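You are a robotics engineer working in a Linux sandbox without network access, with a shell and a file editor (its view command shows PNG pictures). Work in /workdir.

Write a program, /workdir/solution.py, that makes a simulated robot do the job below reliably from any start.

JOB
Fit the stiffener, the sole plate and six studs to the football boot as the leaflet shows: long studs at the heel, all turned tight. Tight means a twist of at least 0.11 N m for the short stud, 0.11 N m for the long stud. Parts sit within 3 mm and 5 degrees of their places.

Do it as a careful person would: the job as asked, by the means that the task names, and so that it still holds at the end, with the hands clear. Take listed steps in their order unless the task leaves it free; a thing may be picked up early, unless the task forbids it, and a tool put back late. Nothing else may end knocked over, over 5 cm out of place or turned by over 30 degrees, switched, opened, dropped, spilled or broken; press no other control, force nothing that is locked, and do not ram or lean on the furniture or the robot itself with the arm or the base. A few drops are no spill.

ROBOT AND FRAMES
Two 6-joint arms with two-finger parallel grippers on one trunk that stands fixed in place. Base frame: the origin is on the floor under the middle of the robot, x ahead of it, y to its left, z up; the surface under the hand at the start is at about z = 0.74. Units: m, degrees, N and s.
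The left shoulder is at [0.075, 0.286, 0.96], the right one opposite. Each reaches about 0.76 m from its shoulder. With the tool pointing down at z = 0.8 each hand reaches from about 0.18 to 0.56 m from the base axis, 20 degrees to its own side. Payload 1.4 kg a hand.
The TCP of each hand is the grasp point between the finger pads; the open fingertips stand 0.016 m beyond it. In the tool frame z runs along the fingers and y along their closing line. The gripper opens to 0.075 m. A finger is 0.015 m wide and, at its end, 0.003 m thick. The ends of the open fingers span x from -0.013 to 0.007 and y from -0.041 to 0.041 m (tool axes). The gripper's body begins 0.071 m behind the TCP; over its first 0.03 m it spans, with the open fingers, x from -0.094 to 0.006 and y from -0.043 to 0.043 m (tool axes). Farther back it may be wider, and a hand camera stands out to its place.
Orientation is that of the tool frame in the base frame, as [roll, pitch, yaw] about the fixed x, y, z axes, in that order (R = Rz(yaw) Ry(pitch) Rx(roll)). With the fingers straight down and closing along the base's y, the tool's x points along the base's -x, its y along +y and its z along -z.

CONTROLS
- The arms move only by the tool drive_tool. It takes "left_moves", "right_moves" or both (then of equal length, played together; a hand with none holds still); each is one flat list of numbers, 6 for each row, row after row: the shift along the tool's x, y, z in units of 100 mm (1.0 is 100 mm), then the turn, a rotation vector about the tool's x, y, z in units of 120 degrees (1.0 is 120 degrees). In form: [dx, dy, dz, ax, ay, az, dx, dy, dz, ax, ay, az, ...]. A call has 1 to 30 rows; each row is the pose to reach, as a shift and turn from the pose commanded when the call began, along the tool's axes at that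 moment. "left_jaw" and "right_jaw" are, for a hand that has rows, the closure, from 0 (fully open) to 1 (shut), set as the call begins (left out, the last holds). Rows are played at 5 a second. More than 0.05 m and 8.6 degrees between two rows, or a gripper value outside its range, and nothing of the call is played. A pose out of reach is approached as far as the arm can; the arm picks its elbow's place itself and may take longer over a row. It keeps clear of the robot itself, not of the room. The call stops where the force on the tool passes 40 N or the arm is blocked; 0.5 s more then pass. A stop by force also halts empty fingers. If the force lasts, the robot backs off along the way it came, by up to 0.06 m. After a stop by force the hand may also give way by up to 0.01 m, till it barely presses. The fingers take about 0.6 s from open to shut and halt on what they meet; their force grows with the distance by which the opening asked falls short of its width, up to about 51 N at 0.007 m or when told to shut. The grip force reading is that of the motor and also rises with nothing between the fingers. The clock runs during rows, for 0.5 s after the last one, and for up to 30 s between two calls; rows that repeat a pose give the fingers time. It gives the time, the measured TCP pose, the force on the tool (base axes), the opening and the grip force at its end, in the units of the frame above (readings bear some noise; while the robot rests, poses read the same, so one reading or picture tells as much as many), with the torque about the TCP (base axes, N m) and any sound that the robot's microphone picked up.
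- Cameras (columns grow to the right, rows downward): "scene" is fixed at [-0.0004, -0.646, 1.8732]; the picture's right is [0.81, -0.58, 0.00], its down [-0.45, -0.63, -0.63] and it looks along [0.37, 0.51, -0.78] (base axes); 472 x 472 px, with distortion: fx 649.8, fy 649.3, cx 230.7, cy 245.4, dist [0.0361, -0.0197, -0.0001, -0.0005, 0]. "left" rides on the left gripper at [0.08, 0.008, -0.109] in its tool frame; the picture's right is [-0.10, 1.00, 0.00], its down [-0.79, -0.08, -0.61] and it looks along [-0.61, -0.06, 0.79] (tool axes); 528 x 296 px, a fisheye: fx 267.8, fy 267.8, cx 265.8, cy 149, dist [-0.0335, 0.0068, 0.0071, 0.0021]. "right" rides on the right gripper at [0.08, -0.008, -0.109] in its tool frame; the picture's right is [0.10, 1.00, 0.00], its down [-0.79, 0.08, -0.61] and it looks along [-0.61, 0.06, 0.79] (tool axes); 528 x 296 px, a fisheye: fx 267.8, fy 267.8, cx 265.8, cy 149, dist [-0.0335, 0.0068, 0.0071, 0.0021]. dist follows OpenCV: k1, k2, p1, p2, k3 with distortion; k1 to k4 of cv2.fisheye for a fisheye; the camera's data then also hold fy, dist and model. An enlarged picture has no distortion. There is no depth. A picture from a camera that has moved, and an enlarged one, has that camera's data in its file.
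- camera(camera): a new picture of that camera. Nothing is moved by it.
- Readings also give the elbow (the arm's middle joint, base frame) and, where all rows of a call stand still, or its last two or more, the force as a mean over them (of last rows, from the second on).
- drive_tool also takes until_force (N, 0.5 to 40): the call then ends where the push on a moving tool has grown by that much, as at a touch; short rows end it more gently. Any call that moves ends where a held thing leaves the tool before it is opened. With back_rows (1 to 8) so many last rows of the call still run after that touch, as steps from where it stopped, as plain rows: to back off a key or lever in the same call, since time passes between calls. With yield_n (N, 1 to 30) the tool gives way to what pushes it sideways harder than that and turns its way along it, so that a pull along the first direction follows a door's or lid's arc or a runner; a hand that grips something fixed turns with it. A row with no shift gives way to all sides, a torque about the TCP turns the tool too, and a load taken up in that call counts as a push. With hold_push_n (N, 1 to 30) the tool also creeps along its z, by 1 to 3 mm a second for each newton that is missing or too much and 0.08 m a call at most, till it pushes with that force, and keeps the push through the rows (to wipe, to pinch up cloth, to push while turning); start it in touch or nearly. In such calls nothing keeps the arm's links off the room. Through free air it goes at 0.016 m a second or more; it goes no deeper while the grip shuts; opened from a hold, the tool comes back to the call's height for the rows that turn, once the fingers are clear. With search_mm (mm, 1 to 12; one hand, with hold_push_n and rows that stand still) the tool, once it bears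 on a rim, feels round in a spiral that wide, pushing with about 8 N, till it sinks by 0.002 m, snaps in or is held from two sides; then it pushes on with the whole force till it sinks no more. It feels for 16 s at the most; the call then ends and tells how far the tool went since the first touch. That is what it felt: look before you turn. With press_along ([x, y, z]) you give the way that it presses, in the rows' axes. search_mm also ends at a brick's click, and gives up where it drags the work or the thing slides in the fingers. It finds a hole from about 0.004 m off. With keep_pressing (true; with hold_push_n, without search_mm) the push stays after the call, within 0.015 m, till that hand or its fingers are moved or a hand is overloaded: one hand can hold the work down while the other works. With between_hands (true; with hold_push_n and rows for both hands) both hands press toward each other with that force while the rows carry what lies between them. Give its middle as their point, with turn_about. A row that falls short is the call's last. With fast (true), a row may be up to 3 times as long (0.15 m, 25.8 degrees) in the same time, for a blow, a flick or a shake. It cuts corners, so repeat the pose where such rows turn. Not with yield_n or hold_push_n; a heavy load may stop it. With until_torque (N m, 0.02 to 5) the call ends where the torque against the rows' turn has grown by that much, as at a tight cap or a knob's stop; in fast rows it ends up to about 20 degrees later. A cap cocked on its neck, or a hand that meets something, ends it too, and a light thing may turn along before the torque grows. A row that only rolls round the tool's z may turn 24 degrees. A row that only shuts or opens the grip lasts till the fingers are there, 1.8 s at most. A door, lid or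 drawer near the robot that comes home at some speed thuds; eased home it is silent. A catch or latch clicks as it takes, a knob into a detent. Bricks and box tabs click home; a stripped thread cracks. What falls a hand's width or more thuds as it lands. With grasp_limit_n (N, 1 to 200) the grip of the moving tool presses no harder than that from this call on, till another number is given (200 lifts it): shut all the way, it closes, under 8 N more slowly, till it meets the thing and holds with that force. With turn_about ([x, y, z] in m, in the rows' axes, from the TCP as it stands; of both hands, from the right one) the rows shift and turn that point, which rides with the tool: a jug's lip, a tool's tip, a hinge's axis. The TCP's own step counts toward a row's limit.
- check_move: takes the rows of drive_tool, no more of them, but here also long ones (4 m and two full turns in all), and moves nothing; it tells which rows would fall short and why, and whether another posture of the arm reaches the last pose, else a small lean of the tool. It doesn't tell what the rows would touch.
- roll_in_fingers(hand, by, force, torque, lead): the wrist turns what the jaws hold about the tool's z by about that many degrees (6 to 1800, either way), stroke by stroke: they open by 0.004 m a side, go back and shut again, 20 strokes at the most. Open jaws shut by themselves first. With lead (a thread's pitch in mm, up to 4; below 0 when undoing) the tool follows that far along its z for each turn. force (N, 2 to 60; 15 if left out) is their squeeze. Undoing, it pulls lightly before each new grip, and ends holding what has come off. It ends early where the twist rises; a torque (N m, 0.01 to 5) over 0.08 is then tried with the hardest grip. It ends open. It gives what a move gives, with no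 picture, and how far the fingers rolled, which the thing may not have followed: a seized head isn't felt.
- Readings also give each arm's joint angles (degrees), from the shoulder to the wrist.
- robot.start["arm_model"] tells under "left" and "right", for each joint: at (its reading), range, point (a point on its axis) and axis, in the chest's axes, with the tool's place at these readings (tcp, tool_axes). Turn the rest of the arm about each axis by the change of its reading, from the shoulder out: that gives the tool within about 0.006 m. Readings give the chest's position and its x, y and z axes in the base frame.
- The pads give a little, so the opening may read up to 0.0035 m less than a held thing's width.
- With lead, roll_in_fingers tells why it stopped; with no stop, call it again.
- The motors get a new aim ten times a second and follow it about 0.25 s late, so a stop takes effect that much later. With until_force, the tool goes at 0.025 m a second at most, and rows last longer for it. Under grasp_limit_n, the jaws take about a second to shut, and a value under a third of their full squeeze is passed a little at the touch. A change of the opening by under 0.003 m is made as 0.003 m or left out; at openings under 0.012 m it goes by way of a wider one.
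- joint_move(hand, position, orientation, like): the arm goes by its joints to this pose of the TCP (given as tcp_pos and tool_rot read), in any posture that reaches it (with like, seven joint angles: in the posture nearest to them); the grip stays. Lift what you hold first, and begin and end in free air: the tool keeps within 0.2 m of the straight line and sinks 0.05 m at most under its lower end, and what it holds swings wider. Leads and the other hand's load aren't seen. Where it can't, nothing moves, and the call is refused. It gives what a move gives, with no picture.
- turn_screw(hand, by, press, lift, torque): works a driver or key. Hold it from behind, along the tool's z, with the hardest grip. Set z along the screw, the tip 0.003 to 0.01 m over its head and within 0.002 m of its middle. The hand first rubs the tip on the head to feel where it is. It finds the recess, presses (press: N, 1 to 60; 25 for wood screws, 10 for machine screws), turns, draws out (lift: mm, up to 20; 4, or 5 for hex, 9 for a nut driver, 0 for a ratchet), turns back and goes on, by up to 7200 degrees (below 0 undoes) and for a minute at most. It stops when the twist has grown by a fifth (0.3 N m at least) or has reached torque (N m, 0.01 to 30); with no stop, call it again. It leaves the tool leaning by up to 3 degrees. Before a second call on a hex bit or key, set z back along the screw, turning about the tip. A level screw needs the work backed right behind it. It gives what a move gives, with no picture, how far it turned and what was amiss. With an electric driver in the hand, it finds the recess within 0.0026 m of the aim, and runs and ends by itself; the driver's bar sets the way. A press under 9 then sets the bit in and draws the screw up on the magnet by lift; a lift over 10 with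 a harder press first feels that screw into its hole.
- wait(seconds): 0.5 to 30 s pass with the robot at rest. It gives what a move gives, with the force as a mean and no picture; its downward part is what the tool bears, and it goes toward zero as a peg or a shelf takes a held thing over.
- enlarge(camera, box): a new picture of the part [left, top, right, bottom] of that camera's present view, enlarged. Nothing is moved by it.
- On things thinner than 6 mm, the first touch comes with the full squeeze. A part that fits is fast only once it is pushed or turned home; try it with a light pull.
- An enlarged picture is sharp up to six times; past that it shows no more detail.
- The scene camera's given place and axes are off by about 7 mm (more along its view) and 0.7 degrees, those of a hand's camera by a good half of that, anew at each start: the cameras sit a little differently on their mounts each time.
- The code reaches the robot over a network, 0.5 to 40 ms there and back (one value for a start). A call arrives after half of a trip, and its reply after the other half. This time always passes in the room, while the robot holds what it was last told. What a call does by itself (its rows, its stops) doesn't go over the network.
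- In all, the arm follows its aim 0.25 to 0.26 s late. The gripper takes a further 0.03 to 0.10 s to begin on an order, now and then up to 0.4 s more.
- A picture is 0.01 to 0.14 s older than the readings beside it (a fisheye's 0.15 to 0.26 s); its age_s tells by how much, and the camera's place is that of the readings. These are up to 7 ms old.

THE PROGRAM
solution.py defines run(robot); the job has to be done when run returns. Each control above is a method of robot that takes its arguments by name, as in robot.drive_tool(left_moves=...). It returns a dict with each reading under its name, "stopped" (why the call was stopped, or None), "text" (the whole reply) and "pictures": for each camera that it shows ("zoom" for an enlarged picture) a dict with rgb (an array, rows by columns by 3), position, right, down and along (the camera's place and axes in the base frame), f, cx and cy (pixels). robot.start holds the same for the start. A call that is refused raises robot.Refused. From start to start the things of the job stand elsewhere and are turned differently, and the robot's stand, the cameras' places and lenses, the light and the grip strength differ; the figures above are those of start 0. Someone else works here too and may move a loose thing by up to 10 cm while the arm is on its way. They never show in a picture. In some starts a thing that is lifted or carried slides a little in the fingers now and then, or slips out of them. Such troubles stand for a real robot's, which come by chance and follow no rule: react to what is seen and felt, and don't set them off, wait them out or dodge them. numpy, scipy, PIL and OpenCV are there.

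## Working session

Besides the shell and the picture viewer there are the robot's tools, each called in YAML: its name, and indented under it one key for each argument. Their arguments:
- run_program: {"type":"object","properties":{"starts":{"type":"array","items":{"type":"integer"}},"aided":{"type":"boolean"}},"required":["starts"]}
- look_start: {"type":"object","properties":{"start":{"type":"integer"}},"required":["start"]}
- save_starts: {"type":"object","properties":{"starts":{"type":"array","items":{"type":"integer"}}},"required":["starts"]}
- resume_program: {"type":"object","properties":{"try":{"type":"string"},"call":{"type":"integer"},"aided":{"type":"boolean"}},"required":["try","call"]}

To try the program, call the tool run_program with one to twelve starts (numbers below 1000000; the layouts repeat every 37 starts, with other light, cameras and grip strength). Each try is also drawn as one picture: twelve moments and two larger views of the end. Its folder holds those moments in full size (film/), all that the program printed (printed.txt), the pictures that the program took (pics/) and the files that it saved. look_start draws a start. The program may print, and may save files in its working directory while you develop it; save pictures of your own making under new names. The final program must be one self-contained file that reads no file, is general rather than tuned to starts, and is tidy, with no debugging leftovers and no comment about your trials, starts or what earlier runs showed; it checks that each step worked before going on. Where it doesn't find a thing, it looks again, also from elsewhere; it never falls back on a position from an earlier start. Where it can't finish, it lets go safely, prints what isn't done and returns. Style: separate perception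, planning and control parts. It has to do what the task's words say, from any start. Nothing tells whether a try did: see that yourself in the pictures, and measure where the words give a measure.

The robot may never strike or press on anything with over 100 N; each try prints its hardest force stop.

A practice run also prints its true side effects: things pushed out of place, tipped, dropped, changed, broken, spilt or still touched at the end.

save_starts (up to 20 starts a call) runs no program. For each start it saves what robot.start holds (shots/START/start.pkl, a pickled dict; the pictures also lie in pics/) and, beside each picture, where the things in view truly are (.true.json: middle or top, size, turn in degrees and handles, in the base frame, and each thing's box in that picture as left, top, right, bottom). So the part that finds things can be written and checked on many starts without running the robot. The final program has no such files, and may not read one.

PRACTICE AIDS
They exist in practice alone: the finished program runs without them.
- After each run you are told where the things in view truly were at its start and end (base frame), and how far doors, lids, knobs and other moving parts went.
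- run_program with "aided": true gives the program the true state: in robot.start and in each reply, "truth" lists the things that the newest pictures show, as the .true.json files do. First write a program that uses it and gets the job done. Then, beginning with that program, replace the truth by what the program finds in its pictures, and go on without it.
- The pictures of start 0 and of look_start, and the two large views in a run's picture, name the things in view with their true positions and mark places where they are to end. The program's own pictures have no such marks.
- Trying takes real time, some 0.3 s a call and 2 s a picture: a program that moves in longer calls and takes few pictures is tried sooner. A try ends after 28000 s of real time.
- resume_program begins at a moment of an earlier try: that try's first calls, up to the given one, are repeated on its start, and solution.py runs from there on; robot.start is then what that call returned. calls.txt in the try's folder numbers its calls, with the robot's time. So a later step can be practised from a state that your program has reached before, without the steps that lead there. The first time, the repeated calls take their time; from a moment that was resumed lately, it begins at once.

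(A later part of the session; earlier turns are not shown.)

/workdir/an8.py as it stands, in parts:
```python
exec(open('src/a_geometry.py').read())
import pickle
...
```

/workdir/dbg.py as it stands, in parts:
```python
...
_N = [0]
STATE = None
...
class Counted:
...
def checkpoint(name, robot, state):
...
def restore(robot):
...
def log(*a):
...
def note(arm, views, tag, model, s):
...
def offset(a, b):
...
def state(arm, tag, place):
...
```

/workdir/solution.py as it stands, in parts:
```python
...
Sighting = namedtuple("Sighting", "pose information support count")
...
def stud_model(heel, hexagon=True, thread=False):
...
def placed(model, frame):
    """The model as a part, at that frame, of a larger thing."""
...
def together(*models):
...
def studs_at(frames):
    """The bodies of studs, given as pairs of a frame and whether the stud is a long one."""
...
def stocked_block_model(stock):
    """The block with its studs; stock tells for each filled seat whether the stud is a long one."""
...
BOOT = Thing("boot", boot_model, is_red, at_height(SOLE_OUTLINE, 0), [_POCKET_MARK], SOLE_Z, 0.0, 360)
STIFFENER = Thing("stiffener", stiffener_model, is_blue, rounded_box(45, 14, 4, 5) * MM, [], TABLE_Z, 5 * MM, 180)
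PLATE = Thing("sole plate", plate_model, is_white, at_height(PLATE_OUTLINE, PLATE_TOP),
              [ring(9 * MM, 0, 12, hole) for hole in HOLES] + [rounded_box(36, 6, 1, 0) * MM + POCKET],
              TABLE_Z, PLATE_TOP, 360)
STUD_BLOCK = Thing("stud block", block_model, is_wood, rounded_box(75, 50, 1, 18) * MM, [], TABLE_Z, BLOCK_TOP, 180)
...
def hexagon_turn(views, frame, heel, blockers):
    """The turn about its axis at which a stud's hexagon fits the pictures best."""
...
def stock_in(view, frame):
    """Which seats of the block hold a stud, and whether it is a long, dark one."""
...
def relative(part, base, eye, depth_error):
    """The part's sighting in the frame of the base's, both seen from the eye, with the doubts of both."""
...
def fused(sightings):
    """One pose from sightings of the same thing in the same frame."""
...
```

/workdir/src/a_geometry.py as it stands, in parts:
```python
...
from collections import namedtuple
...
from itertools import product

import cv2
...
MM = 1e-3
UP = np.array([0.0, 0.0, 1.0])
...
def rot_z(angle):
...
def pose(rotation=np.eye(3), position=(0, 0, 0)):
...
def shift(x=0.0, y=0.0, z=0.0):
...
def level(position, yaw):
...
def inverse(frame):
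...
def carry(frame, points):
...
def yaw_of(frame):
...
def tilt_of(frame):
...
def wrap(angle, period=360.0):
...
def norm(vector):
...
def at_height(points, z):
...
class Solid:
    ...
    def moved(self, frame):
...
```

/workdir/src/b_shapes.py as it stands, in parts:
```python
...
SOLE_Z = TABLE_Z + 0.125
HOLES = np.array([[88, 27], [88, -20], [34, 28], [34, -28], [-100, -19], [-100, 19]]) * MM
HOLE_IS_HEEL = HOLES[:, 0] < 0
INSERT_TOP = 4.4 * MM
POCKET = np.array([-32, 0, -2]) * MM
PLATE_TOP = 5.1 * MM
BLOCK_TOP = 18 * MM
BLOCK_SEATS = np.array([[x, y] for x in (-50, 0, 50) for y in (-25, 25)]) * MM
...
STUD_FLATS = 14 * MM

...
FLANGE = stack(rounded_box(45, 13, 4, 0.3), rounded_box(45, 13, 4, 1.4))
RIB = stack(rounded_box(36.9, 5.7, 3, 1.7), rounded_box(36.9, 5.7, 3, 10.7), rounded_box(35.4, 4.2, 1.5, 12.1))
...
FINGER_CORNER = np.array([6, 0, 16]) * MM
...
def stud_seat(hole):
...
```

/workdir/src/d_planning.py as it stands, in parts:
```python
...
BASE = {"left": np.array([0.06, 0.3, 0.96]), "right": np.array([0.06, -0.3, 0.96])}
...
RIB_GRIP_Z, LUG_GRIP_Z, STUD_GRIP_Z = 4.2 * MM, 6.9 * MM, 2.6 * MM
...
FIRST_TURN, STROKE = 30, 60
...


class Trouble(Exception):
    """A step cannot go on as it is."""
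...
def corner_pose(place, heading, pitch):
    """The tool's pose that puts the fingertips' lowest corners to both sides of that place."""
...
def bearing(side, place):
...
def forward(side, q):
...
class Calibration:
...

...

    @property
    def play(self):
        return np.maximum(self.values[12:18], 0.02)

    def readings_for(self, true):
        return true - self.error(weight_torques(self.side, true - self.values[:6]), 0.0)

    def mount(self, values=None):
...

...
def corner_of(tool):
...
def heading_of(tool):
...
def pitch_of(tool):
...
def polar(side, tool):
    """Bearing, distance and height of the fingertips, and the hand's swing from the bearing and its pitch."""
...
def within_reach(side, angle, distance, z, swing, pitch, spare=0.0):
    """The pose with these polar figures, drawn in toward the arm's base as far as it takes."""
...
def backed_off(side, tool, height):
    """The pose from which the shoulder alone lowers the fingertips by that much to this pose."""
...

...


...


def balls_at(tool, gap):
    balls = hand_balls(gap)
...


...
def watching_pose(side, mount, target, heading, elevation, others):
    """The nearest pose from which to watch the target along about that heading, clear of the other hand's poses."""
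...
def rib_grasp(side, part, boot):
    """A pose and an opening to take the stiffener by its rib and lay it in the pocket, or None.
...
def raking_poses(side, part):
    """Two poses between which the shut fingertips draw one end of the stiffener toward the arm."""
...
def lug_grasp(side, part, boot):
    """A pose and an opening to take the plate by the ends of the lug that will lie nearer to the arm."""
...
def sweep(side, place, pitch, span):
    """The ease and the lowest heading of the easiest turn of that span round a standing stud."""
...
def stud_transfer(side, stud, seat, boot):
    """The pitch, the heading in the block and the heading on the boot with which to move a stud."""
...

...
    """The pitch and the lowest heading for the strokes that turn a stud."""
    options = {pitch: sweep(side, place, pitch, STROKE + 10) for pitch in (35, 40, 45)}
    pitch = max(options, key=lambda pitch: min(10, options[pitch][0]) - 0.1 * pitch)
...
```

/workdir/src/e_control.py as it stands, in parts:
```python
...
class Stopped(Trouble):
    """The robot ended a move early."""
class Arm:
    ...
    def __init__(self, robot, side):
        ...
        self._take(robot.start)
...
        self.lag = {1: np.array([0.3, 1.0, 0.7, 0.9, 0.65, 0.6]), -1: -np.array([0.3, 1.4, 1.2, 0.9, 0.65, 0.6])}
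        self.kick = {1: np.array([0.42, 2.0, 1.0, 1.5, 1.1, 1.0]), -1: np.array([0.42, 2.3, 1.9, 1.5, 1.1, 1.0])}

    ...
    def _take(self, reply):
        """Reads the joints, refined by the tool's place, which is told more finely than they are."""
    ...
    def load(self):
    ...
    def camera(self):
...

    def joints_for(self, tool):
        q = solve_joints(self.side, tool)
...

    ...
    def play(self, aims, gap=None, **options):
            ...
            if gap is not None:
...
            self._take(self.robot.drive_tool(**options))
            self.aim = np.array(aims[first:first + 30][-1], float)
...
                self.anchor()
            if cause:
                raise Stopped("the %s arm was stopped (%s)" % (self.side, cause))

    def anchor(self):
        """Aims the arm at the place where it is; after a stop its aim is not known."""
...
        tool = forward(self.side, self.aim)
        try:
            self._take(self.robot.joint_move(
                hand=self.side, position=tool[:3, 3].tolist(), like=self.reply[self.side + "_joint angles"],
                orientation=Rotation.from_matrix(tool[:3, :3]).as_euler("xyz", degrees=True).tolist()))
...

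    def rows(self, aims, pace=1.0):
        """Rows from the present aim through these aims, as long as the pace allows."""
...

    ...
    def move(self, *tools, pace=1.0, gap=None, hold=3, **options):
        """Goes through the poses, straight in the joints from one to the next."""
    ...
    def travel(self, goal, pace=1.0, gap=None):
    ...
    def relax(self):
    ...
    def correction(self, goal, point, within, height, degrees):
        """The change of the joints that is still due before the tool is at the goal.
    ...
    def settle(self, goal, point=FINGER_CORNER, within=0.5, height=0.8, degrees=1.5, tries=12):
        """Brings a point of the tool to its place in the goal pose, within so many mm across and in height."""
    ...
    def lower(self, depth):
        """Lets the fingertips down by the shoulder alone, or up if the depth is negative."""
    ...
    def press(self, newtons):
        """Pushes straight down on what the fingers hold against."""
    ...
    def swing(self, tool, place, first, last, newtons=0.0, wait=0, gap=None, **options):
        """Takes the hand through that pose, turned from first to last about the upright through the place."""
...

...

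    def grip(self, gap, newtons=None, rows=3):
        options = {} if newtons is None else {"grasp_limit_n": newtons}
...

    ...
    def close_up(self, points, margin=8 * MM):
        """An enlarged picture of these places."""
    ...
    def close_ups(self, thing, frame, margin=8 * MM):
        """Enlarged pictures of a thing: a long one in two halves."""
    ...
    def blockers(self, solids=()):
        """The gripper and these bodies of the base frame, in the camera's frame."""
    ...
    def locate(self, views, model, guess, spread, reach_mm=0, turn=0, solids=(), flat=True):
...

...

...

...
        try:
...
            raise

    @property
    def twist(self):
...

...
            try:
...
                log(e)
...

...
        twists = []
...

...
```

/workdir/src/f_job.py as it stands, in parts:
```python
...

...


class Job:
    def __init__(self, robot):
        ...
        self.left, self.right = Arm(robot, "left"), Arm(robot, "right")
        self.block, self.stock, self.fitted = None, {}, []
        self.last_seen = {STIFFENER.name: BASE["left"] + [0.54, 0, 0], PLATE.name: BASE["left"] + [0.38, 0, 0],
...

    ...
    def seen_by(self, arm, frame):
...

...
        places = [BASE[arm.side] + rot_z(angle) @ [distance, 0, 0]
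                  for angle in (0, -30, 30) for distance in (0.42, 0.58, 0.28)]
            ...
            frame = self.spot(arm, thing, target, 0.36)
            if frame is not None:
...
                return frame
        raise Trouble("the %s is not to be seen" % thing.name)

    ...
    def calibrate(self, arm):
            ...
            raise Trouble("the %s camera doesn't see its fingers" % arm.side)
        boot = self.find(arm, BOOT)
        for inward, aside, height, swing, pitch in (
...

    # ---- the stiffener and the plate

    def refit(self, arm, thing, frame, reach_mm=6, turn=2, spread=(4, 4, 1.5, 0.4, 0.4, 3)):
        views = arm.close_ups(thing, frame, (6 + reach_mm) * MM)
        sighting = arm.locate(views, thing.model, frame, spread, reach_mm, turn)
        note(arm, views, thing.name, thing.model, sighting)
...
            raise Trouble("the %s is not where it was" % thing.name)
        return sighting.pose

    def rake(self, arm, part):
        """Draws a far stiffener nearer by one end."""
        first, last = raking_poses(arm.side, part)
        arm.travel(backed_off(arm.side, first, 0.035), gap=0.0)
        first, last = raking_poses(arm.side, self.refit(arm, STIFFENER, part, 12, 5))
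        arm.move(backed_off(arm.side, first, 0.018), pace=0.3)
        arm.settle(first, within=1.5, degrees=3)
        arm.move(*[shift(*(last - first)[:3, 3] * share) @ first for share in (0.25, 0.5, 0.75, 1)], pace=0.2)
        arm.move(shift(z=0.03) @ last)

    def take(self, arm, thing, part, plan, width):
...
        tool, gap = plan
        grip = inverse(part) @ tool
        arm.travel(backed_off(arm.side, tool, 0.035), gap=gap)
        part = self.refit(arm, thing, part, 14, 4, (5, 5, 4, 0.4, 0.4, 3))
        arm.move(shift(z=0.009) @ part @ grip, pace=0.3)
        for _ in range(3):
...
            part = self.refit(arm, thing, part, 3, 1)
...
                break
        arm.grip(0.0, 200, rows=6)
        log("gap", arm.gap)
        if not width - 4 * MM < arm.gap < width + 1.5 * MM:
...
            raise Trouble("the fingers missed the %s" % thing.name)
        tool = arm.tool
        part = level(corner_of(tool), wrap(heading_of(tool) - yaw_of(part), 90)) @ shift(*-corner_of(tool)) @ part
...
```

View /workdir/runs/030_start1/film.png

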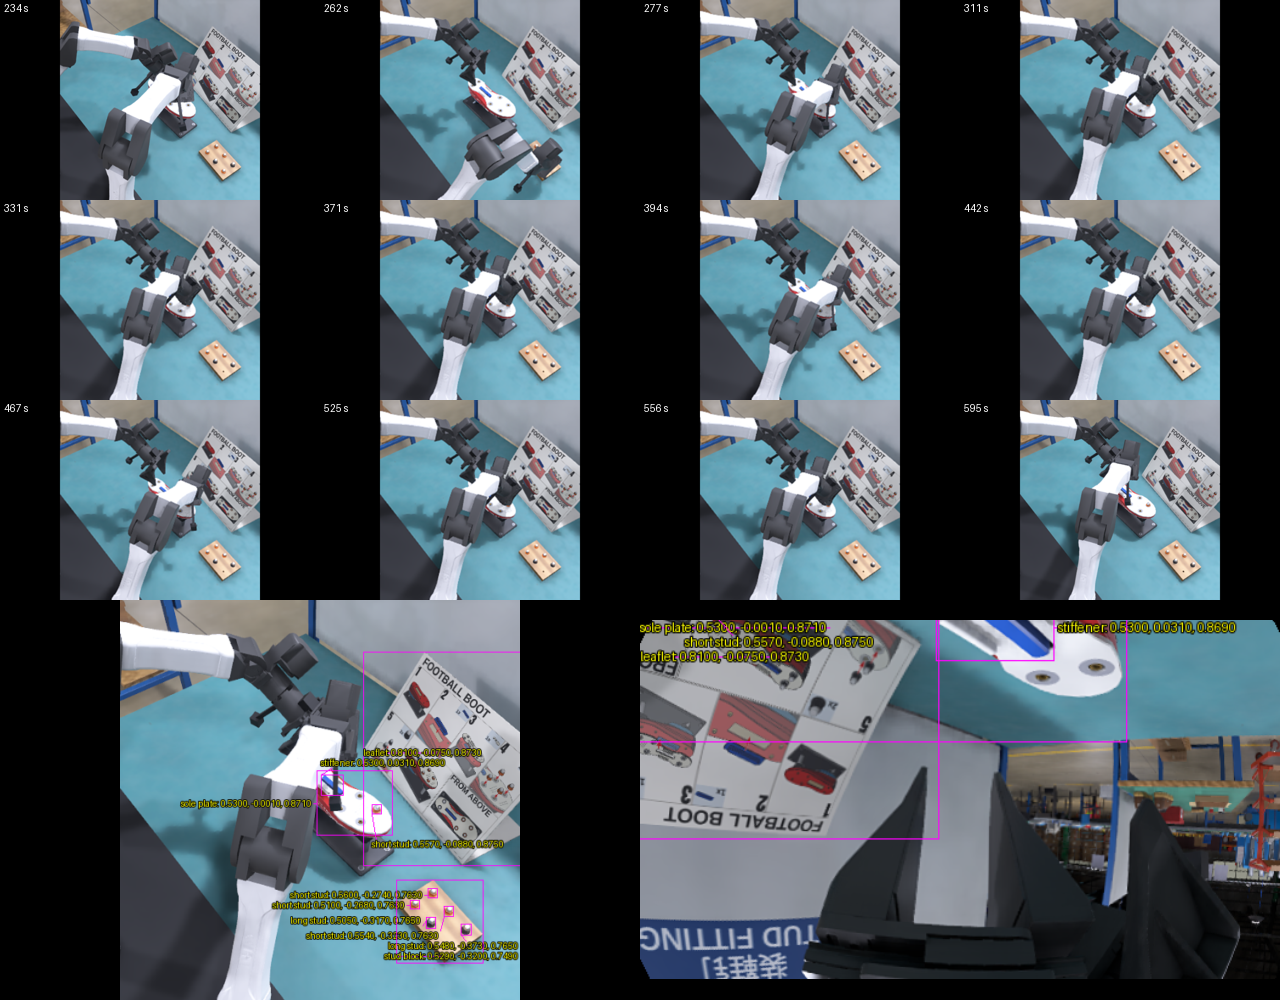

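```bash
cd /workdir && python - <<'EOF'
p='src/e_control.py'; s=open(p).read()
old=s[s.index('            if self.reply["stopped"] or "out of reach"'):s.index('    def rows(self')]
new='''            cause = self.reply["stopped"] or ("out of reach" if "out of reach" in self.reply["text"] else None)
            if cause or self.adrift:
                self.anchor()
            if cause:
                raise Stopped("the %s arm was stopped (%s)" % (self.side, cause))

    def anchor(self):
        """Aims the arm at the place where it is; after a stop its aim is not known."""
        self.aim, self.adrift = self.q.copy(), False
        tool = forward(self.side, self.aim)
        try:
            self._take(self.robot.joint_move(
                hand=self.side, position=tool[:3, 3].tolist(), like=self.reply[self.side + "_joint angles"],
                orientation=Rotation.from_matrix(tool[:3, :3]).as_euler("xyz", degrees=True).tolist()))
        except self.robot.Refused:
            self.adrift = True

'''
s=s.replace(old,new)
s=s.replace("        self.aim = self.q.copy()\n        self.lag","        self.aim, self.adrift, self.shut = self.q.copy(), False, False\n        self.lag")
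s=s.replace('''                options[self.side + "_jaw"] = float(np.clip(1 - gap / 0.075, 0, 1))
''','''                options[self.side + "_jaw"], self.shut = float(np.clip(1 - gap / 0.075, 0, 1)), gap == 0
''')
s=s.replace('''    def joints_for(self, tool):''','''    @property
    def holds(self):
        return self.shut and self.gap > 2 * MM

    def joints_for(self, tool):''')
s=s.replace('''    def grip(self, gap''','''    def withdraw(self, gap, height):
        """Lets go and lifts the hand."""
        self.relax()
        self.grip(gap)
        self.move(backed_off(self.side, self.tool, height), pace=0.4)

    def grip(self, gap''')
open(p,'w').write(s)

p='src/f_job.py'; s=open(p).read()
head=s[:s.index('    # ---- the stiffener and the plate')]
head=head.replace("self.block, self.stock, self.fitted = None, {}, []","self.block, self.stock, self.fitted = None, {}, []\n        self.last_seen = {STIFFENER.name: BASE[\"left\"] + [0.54, 0, 0], PLATE.name: BASE[\"left\"] + [0.38, 0, 0],\n                          STUD_BLOCK.name: BASE[\"right\"] + [0.4, 0.05, 0]}\n        self.load, self.started = None, None")
head=head.replace("class Job:",'''# What a hand carries: its pose in the hand, the tool's pose when it was taken, and the heading to set it with.
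Load = namedtuple("Load", "held origin heading")


class Job:''')
body='''    # ---- the stiffener and the plate

    def refit(self, arm, thing, frame, reach_mm=6, turn=2, spread=(4, 4, 1.5, 0.4, 0.4, 3)):
        views = arm.close_ups(thing, frame, (6 + reach_mm) * MM)
        sighting = arm.locate(views, thing.model, frame, spread, reach_mm, turn)
        note(arm, views, thing.name, thing.model, sighting)
        if sighting.support < 0.55:
            raise Trouble("the %s is not where it was" % thing.name)
        return sighting.pose

    def rake(self, arm, part):
        """Draws a far stiffener nearer by one end."""
        first, last = raking_poses(arm.side, part)
        arm.travel(backed_off(arm.side, first, 0.035), gap=0.0)
        first, last = raking_poses(arm.side, self.refit(arm, STIFFENER, part, 12, 5))
        arm.move(backed_off(arm.side, first, 0.018), pace=0.3)
        arm.settle(first, within=1.5, degrees=3)
        arm.move(*[shift(*(last - first)[:3, 3] * share) @ first for share in (0.25, 0.5, 0.75, 1)], pace=0.2)
        arm.move(shift(z=0.03) @ last)

    def take(self, arm, thing, part, plan, width):
        """Grips a part that lies on the table and lifts it."""
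        tool, gap = plan
        grip = inverse(part) @ tool
        arm.travel(backed_off(arm.side, tool, 0.035), gap=gap)
        part = self.refit(arm, thing, part, 14, 4, (5, 5, 4, 0.4, 0.4, 3))
        arm.move(shift(z=0.009) @ part @ grip, pace=0.3)
        for _ in range(3):
            arm.settle(part @ grip, within=0.8, degrees=2, tries=6)
            part = self.refit(arm, thing, part, 3, 1)
            if not arm.correction(part @ grip, FINGER_CORNER, 1.5, 1.2, 3).any():
                break
        arm.grip(0.0, 200, rows=6)
        log("gap", arm.gap)
        if not width - 4 * MM < arm.gap < width + 1.5 * MM:
            arm.withdraw(gap, 0.03)
            raise Trouble("the fingers missed the %s" % thing.name)
        tool = arm.tool
        part = level(corner_of(tool), wrap(heading_of(tool) - yaw_of(part), 90)) @ shift(*-corner_of(tool)) @ part
        if abs(wrap(heading_of(tool) - yaw_of(part))) > 90 and thing.period == 180:
            part = part @ pose(rot_z(180))
        self.load = Load(inverse(tool) @ part, tool, None)
        arm.move(*[within_reach(arm.side, *(polar(arm.side, tool) + [0, 0, height, 0, 0]), -2)
                   for height in (0.015, 0.04)], pace=0.3)

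    def check_hold(self, arm, thing):
        """Sees how the part lies in the hand, where it may have slid."""
        part = self.refit(arm, thing, arm.tool @ self.load.held, 10, 4, (5, 5, 3, 3, 3, 3))
        log("hold", offset(self.load.held, inverse(arm.tool) @ part))
        self.load = self.load._replace(held=inverse(arm.tool) @ part)
        return self.load.held

    def watch_boot(self, watcher, target, heading, elevation, tools):
        """Stations the other arm's camera beside the poses of the hand at work."""
        watcher.travel(watching_pose(watcher.side, watcher.calibration.mount(), carry(watcher.boot, target),
                                     heading, elevation, [self.seen_by(watcher, tool) for tool in tools]), gap=0.075)
        watcher.relax()

    def sight_boot(self, arm, model=boot_model, solids=()):
        views = arm.close_ups(BOOT, arm.boot, 4 * MM)
        sighting = arm.locate(views, model, arm.boot, (2, 2, 2, 0.5, 0.5, 0.5), 4, 0, solids)
        note(arm, views, "boot", model, sighting)
        return sighting

    def sight_part(self, arm, thing, boot, guess, reach_mm, solids=()):
        """Where a part is on the boot, as this camera sees it."""
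        views = arm.close_ups(thing, boot.pose @ guess, (6 + reach_mm) * MM)
        sighting = arm.locate(views, thing.model, boot.pose @ guess, (4, 4, 3, 1.5, 1.5, 2), reach_mm, 1, solids)
        note(arm, views, thing.name, thing.model, sighting)
        if sighting.support < 0.35:
            raise Trouble("the %s is not to be seen over the boot" % thing.name)
        return relative(sighting, boot, arm.camera[:3, 3], 0.002)

    def sight_laying(self, thing, boot, guess):
        """Where a part is on the boot. The left camera helps with the stiffener; the plate hides the boot from it."""
        sightings = [self.sight_part(self.right, thing, boot, guess, 3, self.other_hand(self.right))]
        if thing is STIFFENER:
            own = self.sight_boot(self.left, solids=[solid.moved(self.left.boot @ guess) for solid in (FLANGE, RIB)])
            sightings.append(self.sight_part(self.left, thing, own, sightings[0].pose, 0))
        log("   sightings", [offset(guess, s.pose) for s in sightings])
        return fused(sightings)

    def lay(self, thing, seat, hover, heading, degrees):
        """Brings the held part to its seat on the boot, as the other arm's camera guides it, and lets it go."""
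        arm, held = self.left, self.check_hold(self.left, thing)
        goal = arm.boot @ seat @ inverse(held)
        self.watch_boot(self.right, seat[:3, 3], heading, 38, [goal, shift(z=0.07) @ goal])
        boot = self.sight_boot(self.right, boot_model if thing is STIFFENER else stiffened_boot_model)
        arm.travel(backed_off(arm.side, goal, 0.035), pace=0.6)
        held = self.check_hold(arm, thing)
        point, goal = held[:3, 3], arm.boot @ seat @ inverse(held)
        for attempt in range(4):
            arm.move(backed_off(arm.side, goal, hover + 0.008), pace=0.3)
            for _ in range(6):
                arm.settle(level_as(backed_off(arm.side, goal, hover), arm.tool, point, 1.5), point, 0.4, 1.5, degrees, tries=5)
                where = self.sight_laying(thing, boot, seat @ inverse(goal @ held) @ arm.tool @ held)
                log("lay", offset(seat, where))
                goal = arm.tool @ held @ inverse(where) @ seat @ inverse(held)
                if not arm.correction(level_as(backed_off(arm.side, goal, hover), arm.tool, point, 2.2), point, 0.7, 2.5, 1.4 * degrees).any():
                    break
            arm.lower((inverse(seat) @ where)[2, 3] + 0.003)
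            arm.press(3)
            where = self.sight_laying(thing, boot, seat @ inverse(goal @ held) @ arm.tool @ held)
            log("pressed", offset(seat, where))
            if is_seated(inverse(seat) @ where):
                break
            goal = arm.tool @ held @ inverse(where) @ seat @ inverse(held)
            arm.lower(-hover)
        else:
            raise Trouble("the %s doesn't go home" % thing.name)
        arm.withdraw(arm.gap + 0.02, 0.035)
        self.load = None
        where = self.sight_laying(thing, boot, where)
        log("let go", offset(seat, where))
        if not is_seated(inverse(seat) @ where):
            raise Trouble("the %s has left its seat" % thing.name)

    def fit_stiffener(self):
        arm = self.left
        for _ in range(4):
            if self.load:
                break
            part = self.find(arm, STIFFENER)
            plan = rib_grasp(arm.side, part, arm.boot)
            if plan:
                self.take(arm, STIFFENER, part, plan, 11.4 * MM)
            else:
                self.rake(arm, part)
        if not self.load:
            raise Trouble("the stiffener stays out of reach")
        self.lay(STIFFENER, shift(*POCKET), 6 * MM, 25, 0.7)

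    def fit_plate(self):
        arm = self.left
        if not self.load:
            part = self.find(arm, PLATE)
            self.take(arm, PLATE, part, lug_grasp(arm.side, part, arm.boot), 40 * MM)
        self.lay(PLATE, np.eye(4), 14 * MM, 55, 0.4)

    # ---- the studs

    def survey_block(self):
        arm = self.right
        self.block = self.find(arm, STUD_BLOCK)
        self.stock = stock_in(arm.close_ups(STUD_BLOCK, self.block)[0], inverse(arm.camera) @ self.block)
        log("stock", self.stock)

    def sight_stud_in_block(self, seat, reach_mm, turn):
        thing = STUD_BLOCK._replace(model=stocked_block_model(self.stock))
        self.block = self.refit(self.right, thing, self.block, reach_mm, turn, (5, 5, 4, 0.5, 0.5, 3))
        return self.block @ shift(*BLOCK_SEATS[seat], BLOCK_TOP)

    def take_stud(self, hole):
        """Takes the nearest stud of the right kind from the block."""
        arm, heel = self.right, HOLE_IS_HEEL[hole]
        if self.block is None:
            self.survey_block()
        places = {seat: carry(self.block, [*BLOCK_SEATS[seat], BLOCK_TOP]) for seat in self.stock if self.stock[seat] == heel}
        if not places:
            raise Trouble("no %s stud is left in the block" % ("long" if heel else "short"))
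        seat = min(places, key=lambda seat: norm(places[seat] - BASE[arm.side]))
        arm.travel(backed_off(arm.side, corner_pose(places[seat], bearing(arm.side, places[seat]), 38), 0.05), gap=0.034)
        stud = self.sight_stud_in_block(seat, 14, 4)
        views = [arm.close_up([carry(stud, [0, 0, 6 * MM])], 14 * MM)]
        close = arm.locate(views, stud_model(heel, hexagon=False), stud, (1, 1, 1, 0.2, 0.2, 0.01)).pose
        turn = pose(rot_z(hexagon_turn(views, inverse(arm.camera) @ close, heel, arm.blockers())))
        note(arm, views, "hex", stud_model(heel), Sighting(close @ turn, 0, 0, 0))
        pitch, heading, setting = stud_transfer(arm.side, stud @ turn, arm.boot @ stud_seat(hole), arm.boot)
        log("transfer", seat, pitch, heading, setting, "hex", yaw_of(turn))
        goal = corner_pose(carry(stud, [0, 0, STUD_GRIP_Z]), heading, pitch)
        arm.move(shift(z=0.03) @ goal, shift(z=0.012) @ goal, backed_off(arm.side, goal, 0.006), pace=0.4)
        for _ in range(5):
            stud = self.sight_stud_in_block(seat, 3, 1)
            goal = corner_pose(carry(stud, [0, 0, STUD_GRIP_Z]), heading, pitch)
            log("approach", offset(level(corner_of(goal), heading), level(corner_of(arm.tool), heading_of(arm.tool))), pitch_of(arm.tool))
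            if not arm.correction(goal, FINGER_CORNER, 1.1, 0.8, 3).any():
                break
            arm.settle(goal, within=0.8, height=0.6, degrees=3, tries=6)
        arm.grip(0.0, 200, rows=6)
        log("gap", arm.gap)
        if abs(arm.gap - STUD_FLATS + 0.5 * MM) > 0.9 * MM:
            arm.withdraw(0.034, 0.03)
            raise Trouble("the fingers didn't get a stud by its flats")
        tool = arm.tool
        aside = (corner_of(tool) - stud[:3, 3]) @ tool[:3, 1]
        self.load = Load(inverse(tool) @ level(stud[:3, 3] + aside * tool[:3, 1], heading_of(tool)), tool, setting)
        del self.stock[seat]
        arm.move(*[shift(z=height) @ tool for height in (0.01, 0.02, 0.04)], pace=0.3)

    def sight_stud(self, arm, hole, guess, reach_mm=3, spread=(1, 1, 1, 1.5, 1.5, 4)):
        """Where a stud is on the boot, as this camera sees it beside the plate's washers, and where the boot is."""
        heel = HOLE_IS_HEEL[hole]
        near = HOLES[HOLE_IS_HEEL == heel]
        hidden = self.other_hand(arm) + studs_at([(arm.boot @ stud_seat(k), HOLE_IS_HEEL[k]) for k in self.fitted])
        views = [arm.close_up(carry(arm.boot, np.vstack([at_height(near, PLATE_TOP), guess[:3, 3] + 6 * MM * UP])), 15 * MM)]
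        plate = arm.locate(views, plate_model, arm.boot, (2, 2, 2, 0.4, 0.4, 0.4), 4, 0,
                           hidden + studs_at([(arm.boot @ guess, heel)]), False)
        stud = arm.locate(views, stud_model(heel, thread=True), plate.pose @ guess, spread, reach_mm, 0, hidden, False)
        note(arm, views, "stud", together(stud_model(heel), placed(plate_model, inverse(stud.pose) @ plate.pose)), stud)
        log("      plate %.2f %d" % (plate.support, plate.count), offset(arm.boot, plate.pose), offset(stud_seat(hole), inverse(plate.pose) @ stud.pose))
        return relative(stud, plate, arm.camera[:3, 3], 0.03), plate.pose

    def aim_stud(self, hole):
        """Brings the held stud's tip over the hole, as both cameras see it; gives its height above the insert."""
        arm, held, tip = self.right, self.load.held, np.array([0, 0, -THREAD_LENGTH])
        for _ in range(7):
            guess = inverse(arm.boot) @ arm.tool @ held
            where = fused([self.sight_stud(eye, hole, guess)[0] for eye in (arm, self.left)])
            miss = np.r_[HOLES[hole], INSERT_TOP] - carry(where, tip)
            log("hover", "miss", miss * 1e3, offset(stud_seat(hole), where), "model", offset(stud_seat(hole), guess))
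            goal = backed_off(arm.side, shift(*(arm.boot[:3, :3] @ miss)) @ arm.tool, 0.004)
            if not arm.correction(goal, carry(held, tip), 0.45, 2.0, 3).any():
                break
            arm.settle(goal, carry(held, tip), 0.3, 1.5, 3, tries=5)
        return -miss[2]

    def start_stud(self, hole):
        """Sets the held stud into its thread, tries it with a light pull and lets it go."""
        arm, held = self.right, self.load.held
        upright = level((arm.boot @ stud_seat(hole))[:3, 3], self.load.heading) @ inverse(held)
        arm.travel(backed_off(arm.side, upright, 0.035), pace=0.6)
        for _ in range(4):
            arm.move(backed_off(arm.side, shift(z=0.005) @ upright, 0.007), pace=0.3)
            arm.lower(self.aim_stud(hole) + 0.003)
            arm.press(4)
            log("pressed", "model", offset(stud_seat(hole), inverse(arm.boot) @ arm.tool @ held))
            arm.swing(arm.tool, (arm.tool @ held)[:3, 3], 0, -FIRST_TURN, 4)
            arm.relax()
            height = corner_of(arm.tool)[2]
            arm.lower(-0.007)
            log("pulled", (corner_of(arm.tool)[2] - height) * 1e3)
            if corner_of(arm.tool)[2] - height < 0.003:
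                self.load, self.started = None, heading_of(arm.tool) - yaw_of(arm.boot)
                return arm.withdraw(0.03, 0.025)
        raise Trouble("a stud doesn't take in its thread")

    def stud_height(self, arm, hole, height):
        """How high a started stud stands over the plate, and its seat as this arm finds it."""
        seat = stud_seat(hole)
        stud, boot = self.sight_stud(arm, hole, seat @ level(height * UP, self.started), 2, (0.3, 0.3, 1, 0.3, 0.3, 4))
        log("standing", offset(seat, stud.pose), height * 1e3)
        return float(np.clip((inverse(seat) @ stud.pose)[2, 3], 0, 3.5 * MM)), (boot @ seat)[:3, 3]

    def screw_home(self, arm, hole):
        """Runs a started stud in, stroke by stroke, and turns it tight."""
        seat = (arm.boot @ stud_seat(hole))[:3, 3]
        pitch, low = stroke_plan(arm.side, seat)
        heading = low + 10 + (self.started + yaw_of(arm.boot) - low - 10) % STROKE
        above = backed_off(arm.side, corner_pose(seat, heading, pitch), 0.028)
        if norm(corner_of(arm.tool) - corner_of(above)) > 0.02:
            arm.travel(above, gap=0.03)
        else:
            arm.move(above, pace=0.5, gap=0.03)
        height, seat = self.stud_height(arm, hole, 3 * MM)
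        goal = corner_pose(seat + (height + TURNING_GRIP_Z) * UP, heading, pitch)
        arm.move(backed_off(arm.side, goal, 0.003), pace=0.3)
        arm.settle(goal, within=1.5, height=1.2, degrees=3, tries=5)
        wrench = Wrench(arm, pitch, low, heading)
        for stroke in range(45):
            if stroke % 7 == 1:
                height, seat = self.stud_height(arm, hole, height)
            place = seat + (height + TURNING_GRIP_Z) * UP
            tight = wrench.stroke(place, wary=height < 1.2 * MM)
            self.started = heading_of(arm.tool) - yaw_of(arm.boot)
            if tight:
                arm.withdraw(0.03, 0.025)
                if self.stud_height(arm, hole, 0.0)[0] > 1.2 * MM:
                    raise Trouble("a stud is tight before it is down")
                return
            wrench.go_back(place)
            height = max(0.0, height - STROKE / 360 * THREAD_PITCH)
        raise Trouble("a stud doesn't get tight")

    def fit_stud(self, hole):
        arm = self.right
        if self.started is None:
            seat = arm.boot @ stud_seat(hole)
            ahead = bearing(arm.side, seat[:3, 3])
            self.watch_boot(self.left, stud_seat(hole)[:3, 3], -60, 27, [
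                corner_pose(carry(seat, [0, 0, z]), ahead + swing, 40) for swing in (-35, 0, 35) for z in (0, 0.05)])
            if not self.load:
                self.take_stud(hole)
            checkpoint("held%d" % hole, self.robot, self)
            self.start_stud(hole)
            checkpoint("started%d" % hole, self.robot, self)
        if HOLE_IS_HEEL[hole]:
            self.park(arm)
            arm = self.left
        self.screw_home(arm, hole)
        self.fitted.append(hole)
        self.started = None

    # ---- the whole

    def prepare(self):
        self.park(self.right)
        for arm in (self.left, self.right):
            if len(arm.calibration.records) < 5:
                self.calibrate(arm)

    def steps(self):
        studs = [("the %s stud no. %d" % ("long" if HOLE_IS_HEEL[hole] else "short", count + 1), partial(self.fit_stud, hole))
                 for count, hole in enumerate(STUD_ORDER)]
        return [("finding the boot", self.prepare), ("the stiffener", self.fit_stiffener),
                ("the sole plate", self.fit_plate)] + studs

    def recover(self):
        """Brings both hands clear after a trouble; a part that is still held stays in its hand."""
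        self.block = None
        if not (self.left.holds or self.right.holds) or self.started is not None:
            self.load = None
        for arm in sorted((self.left, self.right), key=lambda arm: corner_of(arm.tool)[2]):
            if not (self.load and arm.holds):
                arm.grip(min(0.075, arm.gap + 0.018))
            self.park(arm)

    def put_back(self):
        """Lays what is still held where it was taken."""
        for arm in (self.left, self.right):
            if self.load and arm.holds:
                arm.travel(backed_off(arm.side, self.load.origin, 0.012), pace=0.6)
                arm.settle(self.load.origin)
                arm.withdraw(arm.gap + 0.018, 0.035)

    def finish(self):
        for step in (self.put_back, partial(self.park, self.left), partial(self.park, self.right)):
            self.succeeds(step, 1)

    def succeeds(self, step, tries):
        for attempt in range(tries):
            try:
                if attempt:
                    self.recover()
                step()
                return True
            except (Trouble, self.robot.Refused) as trouble:
                print("Trouble: %s." % trouble)
                snapshot(self)
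        return False

    def carry_out(self, first=0):
        steps = self.steps()[first:]
        while steps and self.succeeds(steps[0][1], 4):
            steps.pop(0)
            checkpoint("step%d" % (9 - len(steps)), self.robot, self)
        self.finish()
        print("Not done: %s." % ", ".join(name for name, _ in steps) if steps else "All parts are fitted and tight.")
'''
head=head.replace('''    def find(self, arm, thing, near):
        """Looks for a thing from one place after another, first round the place near."""
''','''    def find(self, arm, thing):
        """Looks for a thing from one place after another, first round the place where it was last seen."""
        near = self.last_seen[thing.name]
''').replace('''            if frame is not None:
                return frame
''','''            if frame is not None:
                self.last_seen[thing.name] = frame[:3, 3]
                return frame
''').replace("self.find(arm, BOOT, np.array([0.5, 0.0]))","self.find(arm, BOOT)").replace('STUD_BLOCK.name: BASE["right"] + [0.4, 0.05, 0]}','STUD_BLOCK.name: BASE["right"] + [0.4, 0.05, 0], BOOT.name: np.array([0.5, 0, SOLE_Z])}')
open(p,'w').write(head+body)

p='src/e_control.py'; s=open(p).read()
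s+='''

class Wrench:
    """A hand that turns a standing stud by its flats, in strokes that end at the heading low."""

    def __init__(self, arm, pitch, low, heading):
        self.arm, self.pitch, self.low, self.heading = arm, pitch, low, heading
        self.idle, self.snug, self.offset = [], False, np.zeros(3)

    def turn(self, place, heading, **options):
        try:
            self.arm.swing(corner_pose(place, 0, self.pitch), place, self.heading, heading, **options)
            self.heading = heading
        except Stopped:
            self.heading = heading_of(self.arm.tool)
            raise

    @property
    def twist(self):
        """The twist on the stud: what the arm reads beyond the friction of the idle strokes."""
        return self.arm.twist - (np.median(self.idle) if self.idle else 0.15)

    def stroke(self, place, wary):
        """One stroke, with a light grip till the stud is snug; tells whether it is tight."""
        if not self.snug:
            try:
                self.turn(place, self.low, wait=6, gap=0, grasp_limit_n=12, **({"until_torque": 0.1} if wary else {}))
                self.snug = self.twist > 0.1
                if not self.snug:
                    self.idle.append(self.arm.twist)
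            except Stopped as e:
                log(e)
                self.snug = True
            state(self.arm, "turned", place)
        return self.snug and self.tighten(place)

    def tighten(self, place):
        """Goes on in small steps with the hardest grip."""
        self.arm.grip(0, 200, rows=6)
        if abs(self.arm.gap - STUD_FLATS) > 2.5 * MM:
            raise Trouble("the fingers have lost the stud")
        twists = []
        while self.heading > self.low - 3:
            self.turn(place, self.heading - 3)
            twists.append(self.twist)
            state(self.arm, "step %.2f" % twists[-1], place)
            if len(twists) > 1 and min(twists[-2:]) > 0.8 * TIGHT and np.mean(twists[-2:]) > TIGHT:
                return True
        self.snug = len(twists) < 8 or max(twists[-3:]) > 0.06
        self.arm.relax()
        return False

    def go_back(self, place):
        """Opens and turns back to the next pair of flats, making up for the miss of the time before."""
        self.turn(place + self.offset, self.heading + STROKE, wait=2, gap=0.03)
        state(self.arm, "back", place)
        self.offset = np.clip(self.offset + 0.6 * (place - corner_of(self.arm.tool)), -5 * MM, 5 * MM)
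'''
open(p,'w').write(s)

p='src/d_planning.py'; s=open(p).read()
s=s.replace("FIRST_TURN, STROKE = 30, 60\n","TURNING_GRIP_Z = 3.4 * MM\nFIRST_TURN, STROKE = 30, 60\nSTUD_ORDER = (0, 2, 1, 3, 5, 4)\nTIGHT = 2 * 0.11  # N m: twice what is asked, as the twist is read only roughly\n")
s=s.replace('''def stroke_plan(side, seat):
    """The pitch and the lowest heading for the strokes that turn a stud."""
    options = {pitch: sweep(side, seat[:3, 3], pitch''','''def stroke_plan(side, place):
    """The pitch and the lowest heading for the strokes that turn a stud."""
    options = {pitch: sweep(side, place, pitch''')
s=s.replace('''def balls_at(''','''def level_as(goal, tool, point, degrees):
    """The goal, but leaning about the point as the tool does if that is within so many degrees of it."""
    turn = tool[:3, :3] @ goal[:3, :3].T
    lean = turn @ rot_z(-yaw_of(turn))
    centre = carry(goal, point)
    return goal if tilt_of(lean) > degrees else pose(lean, centre) @ shift(*-centre) @ goal


def is_seated(offset):
    """Whether a flat part, that far off its seat, lies in it."""
    return (norm(offset[:2, 3]) < 1.8 * MM and offset[2, 3] < 1.0 * MM and abs(yaw_of(offset)) < 1.8
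            and tilt_of(offset) < 2.5)


def balls_at(''')
open(p,'w').write(s)
p='src/b_shapes.py'; s=open(p).read()
s=s.replace("THREAD_LENGTH = 5 * MM\n","THREAD_LENGTH, THREAD_PITCH = 5 * MM, 0.8 * MM\n"); open(p,'w').write(s)
p='src/a_geometry.py'; s=open(p).read()
s=s.replace("from itertools import product\n","from functools import partial\nfrom itertools import product\n"); open(p,'w').write(s)
EOF
cat >> dbg.py <<'EOF'
def snapshot(job):
    import traceback; print(''.join(traceback.format_exc().splitlines(True)[-9:-1]))
    _N[0] += 1; log('snapshot o%03d' % _N[0], job.left.gap, job.right.gap)
    for c in ('scene', 'left', 'right'):
        cv2.imwrite('o%03d_trouble_%s.jpg' % (_N[0], c), job.robot.r.camera(camera=c)['pictures'][c]['rgb'][..., ::-1]); job.robot.n += 1
EOF
cat > full.py <<'EOF'

def run(robot):
    robot = Counted(robot)
    if STATE is None:
        Job(robot).carry_out()
    else:
        job = restore(robot)
        job.carry_out(FIRST)
EOF
./build.sh dbg.py full.py; python -m pyflakes solution.py 2>&1 | head; python - <<'EOF'
import pickle
L=pickle.load(open('/workdir/layouts.pkl','rb'))
for s,l in L.items(): print(s, *['%s %s %d'%(k[:5],l[k]['centre'][:2],l[k]['yaw']) if k in l else k+' -' for k in ('stiffener','sole plate','stud block')], sep=' | ')
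EOF
```

```text
python3.13: No module named pyflakes
0 | stiff [0.663, 0.283] -58 | sole  [0.46, 0.34] -82 | stud  [0.404, -0.254] -78
1 | stiff [0.495, 0.224] -111 | sole  [0.362, 0.278] -75 | stud block -
2 | stiff [0.572, 0.264] -93 | sole  [0.428, 0.278] -82 | stud  [0.464, -0.272] -78
3 | stiff [0.665, 0.186] -79 | sole  [0.412, 0.257] -75 | stud  [0.4, -0.264] -63
4 | stiff [0.556, 0.262] -128 | sole  [0.397, 0.315] -92 | stud  [0.505, -0.243] -118
5 | stiff [0.649, 0.33] -83 | sole  [0.454, 0.279] -84 | stud  [0.391, -0.223] -60
6 | stiff [0.574, 0.193] -98 | sole  [0.439, 0.285] -77 | stud  [0.391, -0.228] -120
7 | stiff [0.548, 0.345] -112 | sole  [0.401, 0.257] -85 | stud  [0.479, -0.311] -95
8 | stiff [0.709, 0.302] -94 | sole  [0.421, 0.273] -79 | stud  [0.512, -0.285] -82
9 | stiff [0.622, 0.188] -101 | sole  [0.376, 0.23] -85 | stud  [0.4, -0.182] -90
10 | stiff [0.539, 0.307] -94 | sole  [0.391, 0.196] -113 | stud  [0.474, -0.308] -96
11 | stiff [0.657, 0.21] -107 | sole  [0.394, 0.275] -88 | stud  [0.487, -0.313] -77
12 | stiff [0.565, 0.259] -120 | sole  [0.411, 0.323] -67 | stud block -
13 | stiff [0.658, 0.292] -120 | sole  [0.456, 0.281] -92 | stud  [0.507, -0.254] -96
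14 | stiff [0.646, 0.278] -72 | sole  [0.375, 0.227] -104 | stud  [0.458, -0.293] -87
15 | stiffener - | sole  [0.397, 0.293] -64 | stud  [0.412, -0.173] -69
16 | stiff [0.671, 0.322] -74 | sole  [0.375, 0.257] -79 | stud  [0.384, -0.161] -56
17 | stiff [0.7, 0.251] -114 | sole  [0.478, 0.3] -102 | stud  [0.51, -0.258] -90
18 | stiff [0.6, 0.3] -96 | sole  [0.462, 0.28] -115 | stud  [0.478, -0.309] -56
19 | stiff [0.597, 0.203] -78 | sole  [0.426, 0.332] -109 | stud  [0.408, -0.183] -76
20 | stiff [0.597, 0.186] -106 | sole  [0.452, 0.31] -68 | stud  [0.468, -0.306] -60
21 | stiff [0.563, 0.313] -108 | sole  [0.432, 0.203] -103 | stud  [0.413, -0.217] -63
22 | stiff [0.648, 0.287] -105 | sole  [0.492, 0.318] -80 | stud  [0.456, -0.298] -60
23 | stiff [0.642, 0.217] -72 | sole  [0.424, 0.234] -114 | stud block -
24 | stiff [0.699, 0.304] -117 | sole  [0.458, 0.272] -103 | stud  [0.487, -0.289] -58
25 | stiff [0.736, 0.27] -101 | sole  [0.506, 0.331] -89 | stud block -
26 | stiff [0.555, 0.275] -109 | sole  [0.425, 0.299] -105 | stud  [0.415, -0.286] -123
27 | stiff [0.523, 0.22] -98 | sole  [0.412, 0.314] -97 | stud  [0.456, -0.21] -56
28 | stiff [0.58, 0.29] -76 | sole  [0.39, 0.186] -70 | stud  [0.449, -0.195] -53
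29 | stiff [0.642, 0.294] -124 | sole  [0.483, 0.286] -82 | stud  [0.397, -0.15] -53
30 | stiff [0.566, 0.336] -75 | sole  [0.382, 0.299] -64 | stud  [0.387, -0.161] -121
31 | stiff [0.626, 0.314] -84 | sole  [0.466, 0.276] -107 | stud  [0.453, -0.254] -112
32 | stiff [0.583, 0.3] -107 | sole  [0.389, 0.283] -112 | stud  [0.429, -0.227] -51
33 | stiff [0.612, 0.308] -71 | sole  [0.373, 0.293] -80 | stud  [0.403, -0.285] -86
34 | stiff [0.566, 0.344] -127 | sole  [0.39, 0.169] -117 | stud  [0.417, -0.219] -92
35 | stiff [0.665, 0.306] -78 | sole  [0.448, 0.287] -71 | stud  [0.54, -0.287] -57
36 | stiff [0.521, 0.285] -123 | sole  [0.382, 0.214] -103 | stud  [0.473, -0.238] -115
```

```bash
cd /workdir && for d in runs/0[01]*; do echo $d $(stat -c %y $d/film.png | cut -c12-19) $(wc -l < $d/calls.txt) $(tail -1 $d/calls.txt | cut -c1-20); done
```

```text
runs/003_start1 00:00:00 11 11 0.3 s enlarge
runs/004_start1 00:00:00 42 42 32.5 s check_move
runs/005_start1 00:00:00 130 130 184.2 s wait
runs/006_start1 00:00:00 9 9 27.2 s drive_tool
runs/007_start1 00:00:00 169 169 222.4 s drive_to
runs/008_start1 00:00:00 153 153 110.3 s enlarge
runs/009_start13 00:00:00 7 7 6.7 s enlarge
runs/009_start14 00:00:00 7 7 5.7 s enlarge
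runs/009_start20 00:00:00 7 7 5.6 s enlarge
runs/009_start21 00:00:00 7 7 6.6 s enlarge
runs/009_start23 00:00:00 7 7 5.6 s enlarge
runs/009_start30 00:00:00 7 7 6.2 s enlarge
runs/009_start31 00:00:00 7 7 6.6 s enlarge
runs/009_start35 00:00:00 7 7 5.5 s enlarge
runs/010_start1 00:00:00 44 44 30.4 s enlarge
runs/011_start1 00:00:00 147 147 104.8 s enlarge
runs/012_start1 00:00:00 95 95 137.4 s drive_too
runs/013_start1 00:00:00 112 112 121.1 s drive_to
runs/014_start1 00:00:00 60 60 61.5 s drive_tool
runs/015_start1 00:00:00 84 84 69.3 s enlarge
runs/016_start1 00:00:00 106 106 89.8 s enlarge
runs/017_start1 00:00:00 132 132 106.6 s enlarge
runs/018_start1 00:00:00 303 303 165.2 s enlarge
runs/019_start1 00:00:00 230 230 234.1 s enlarge
```

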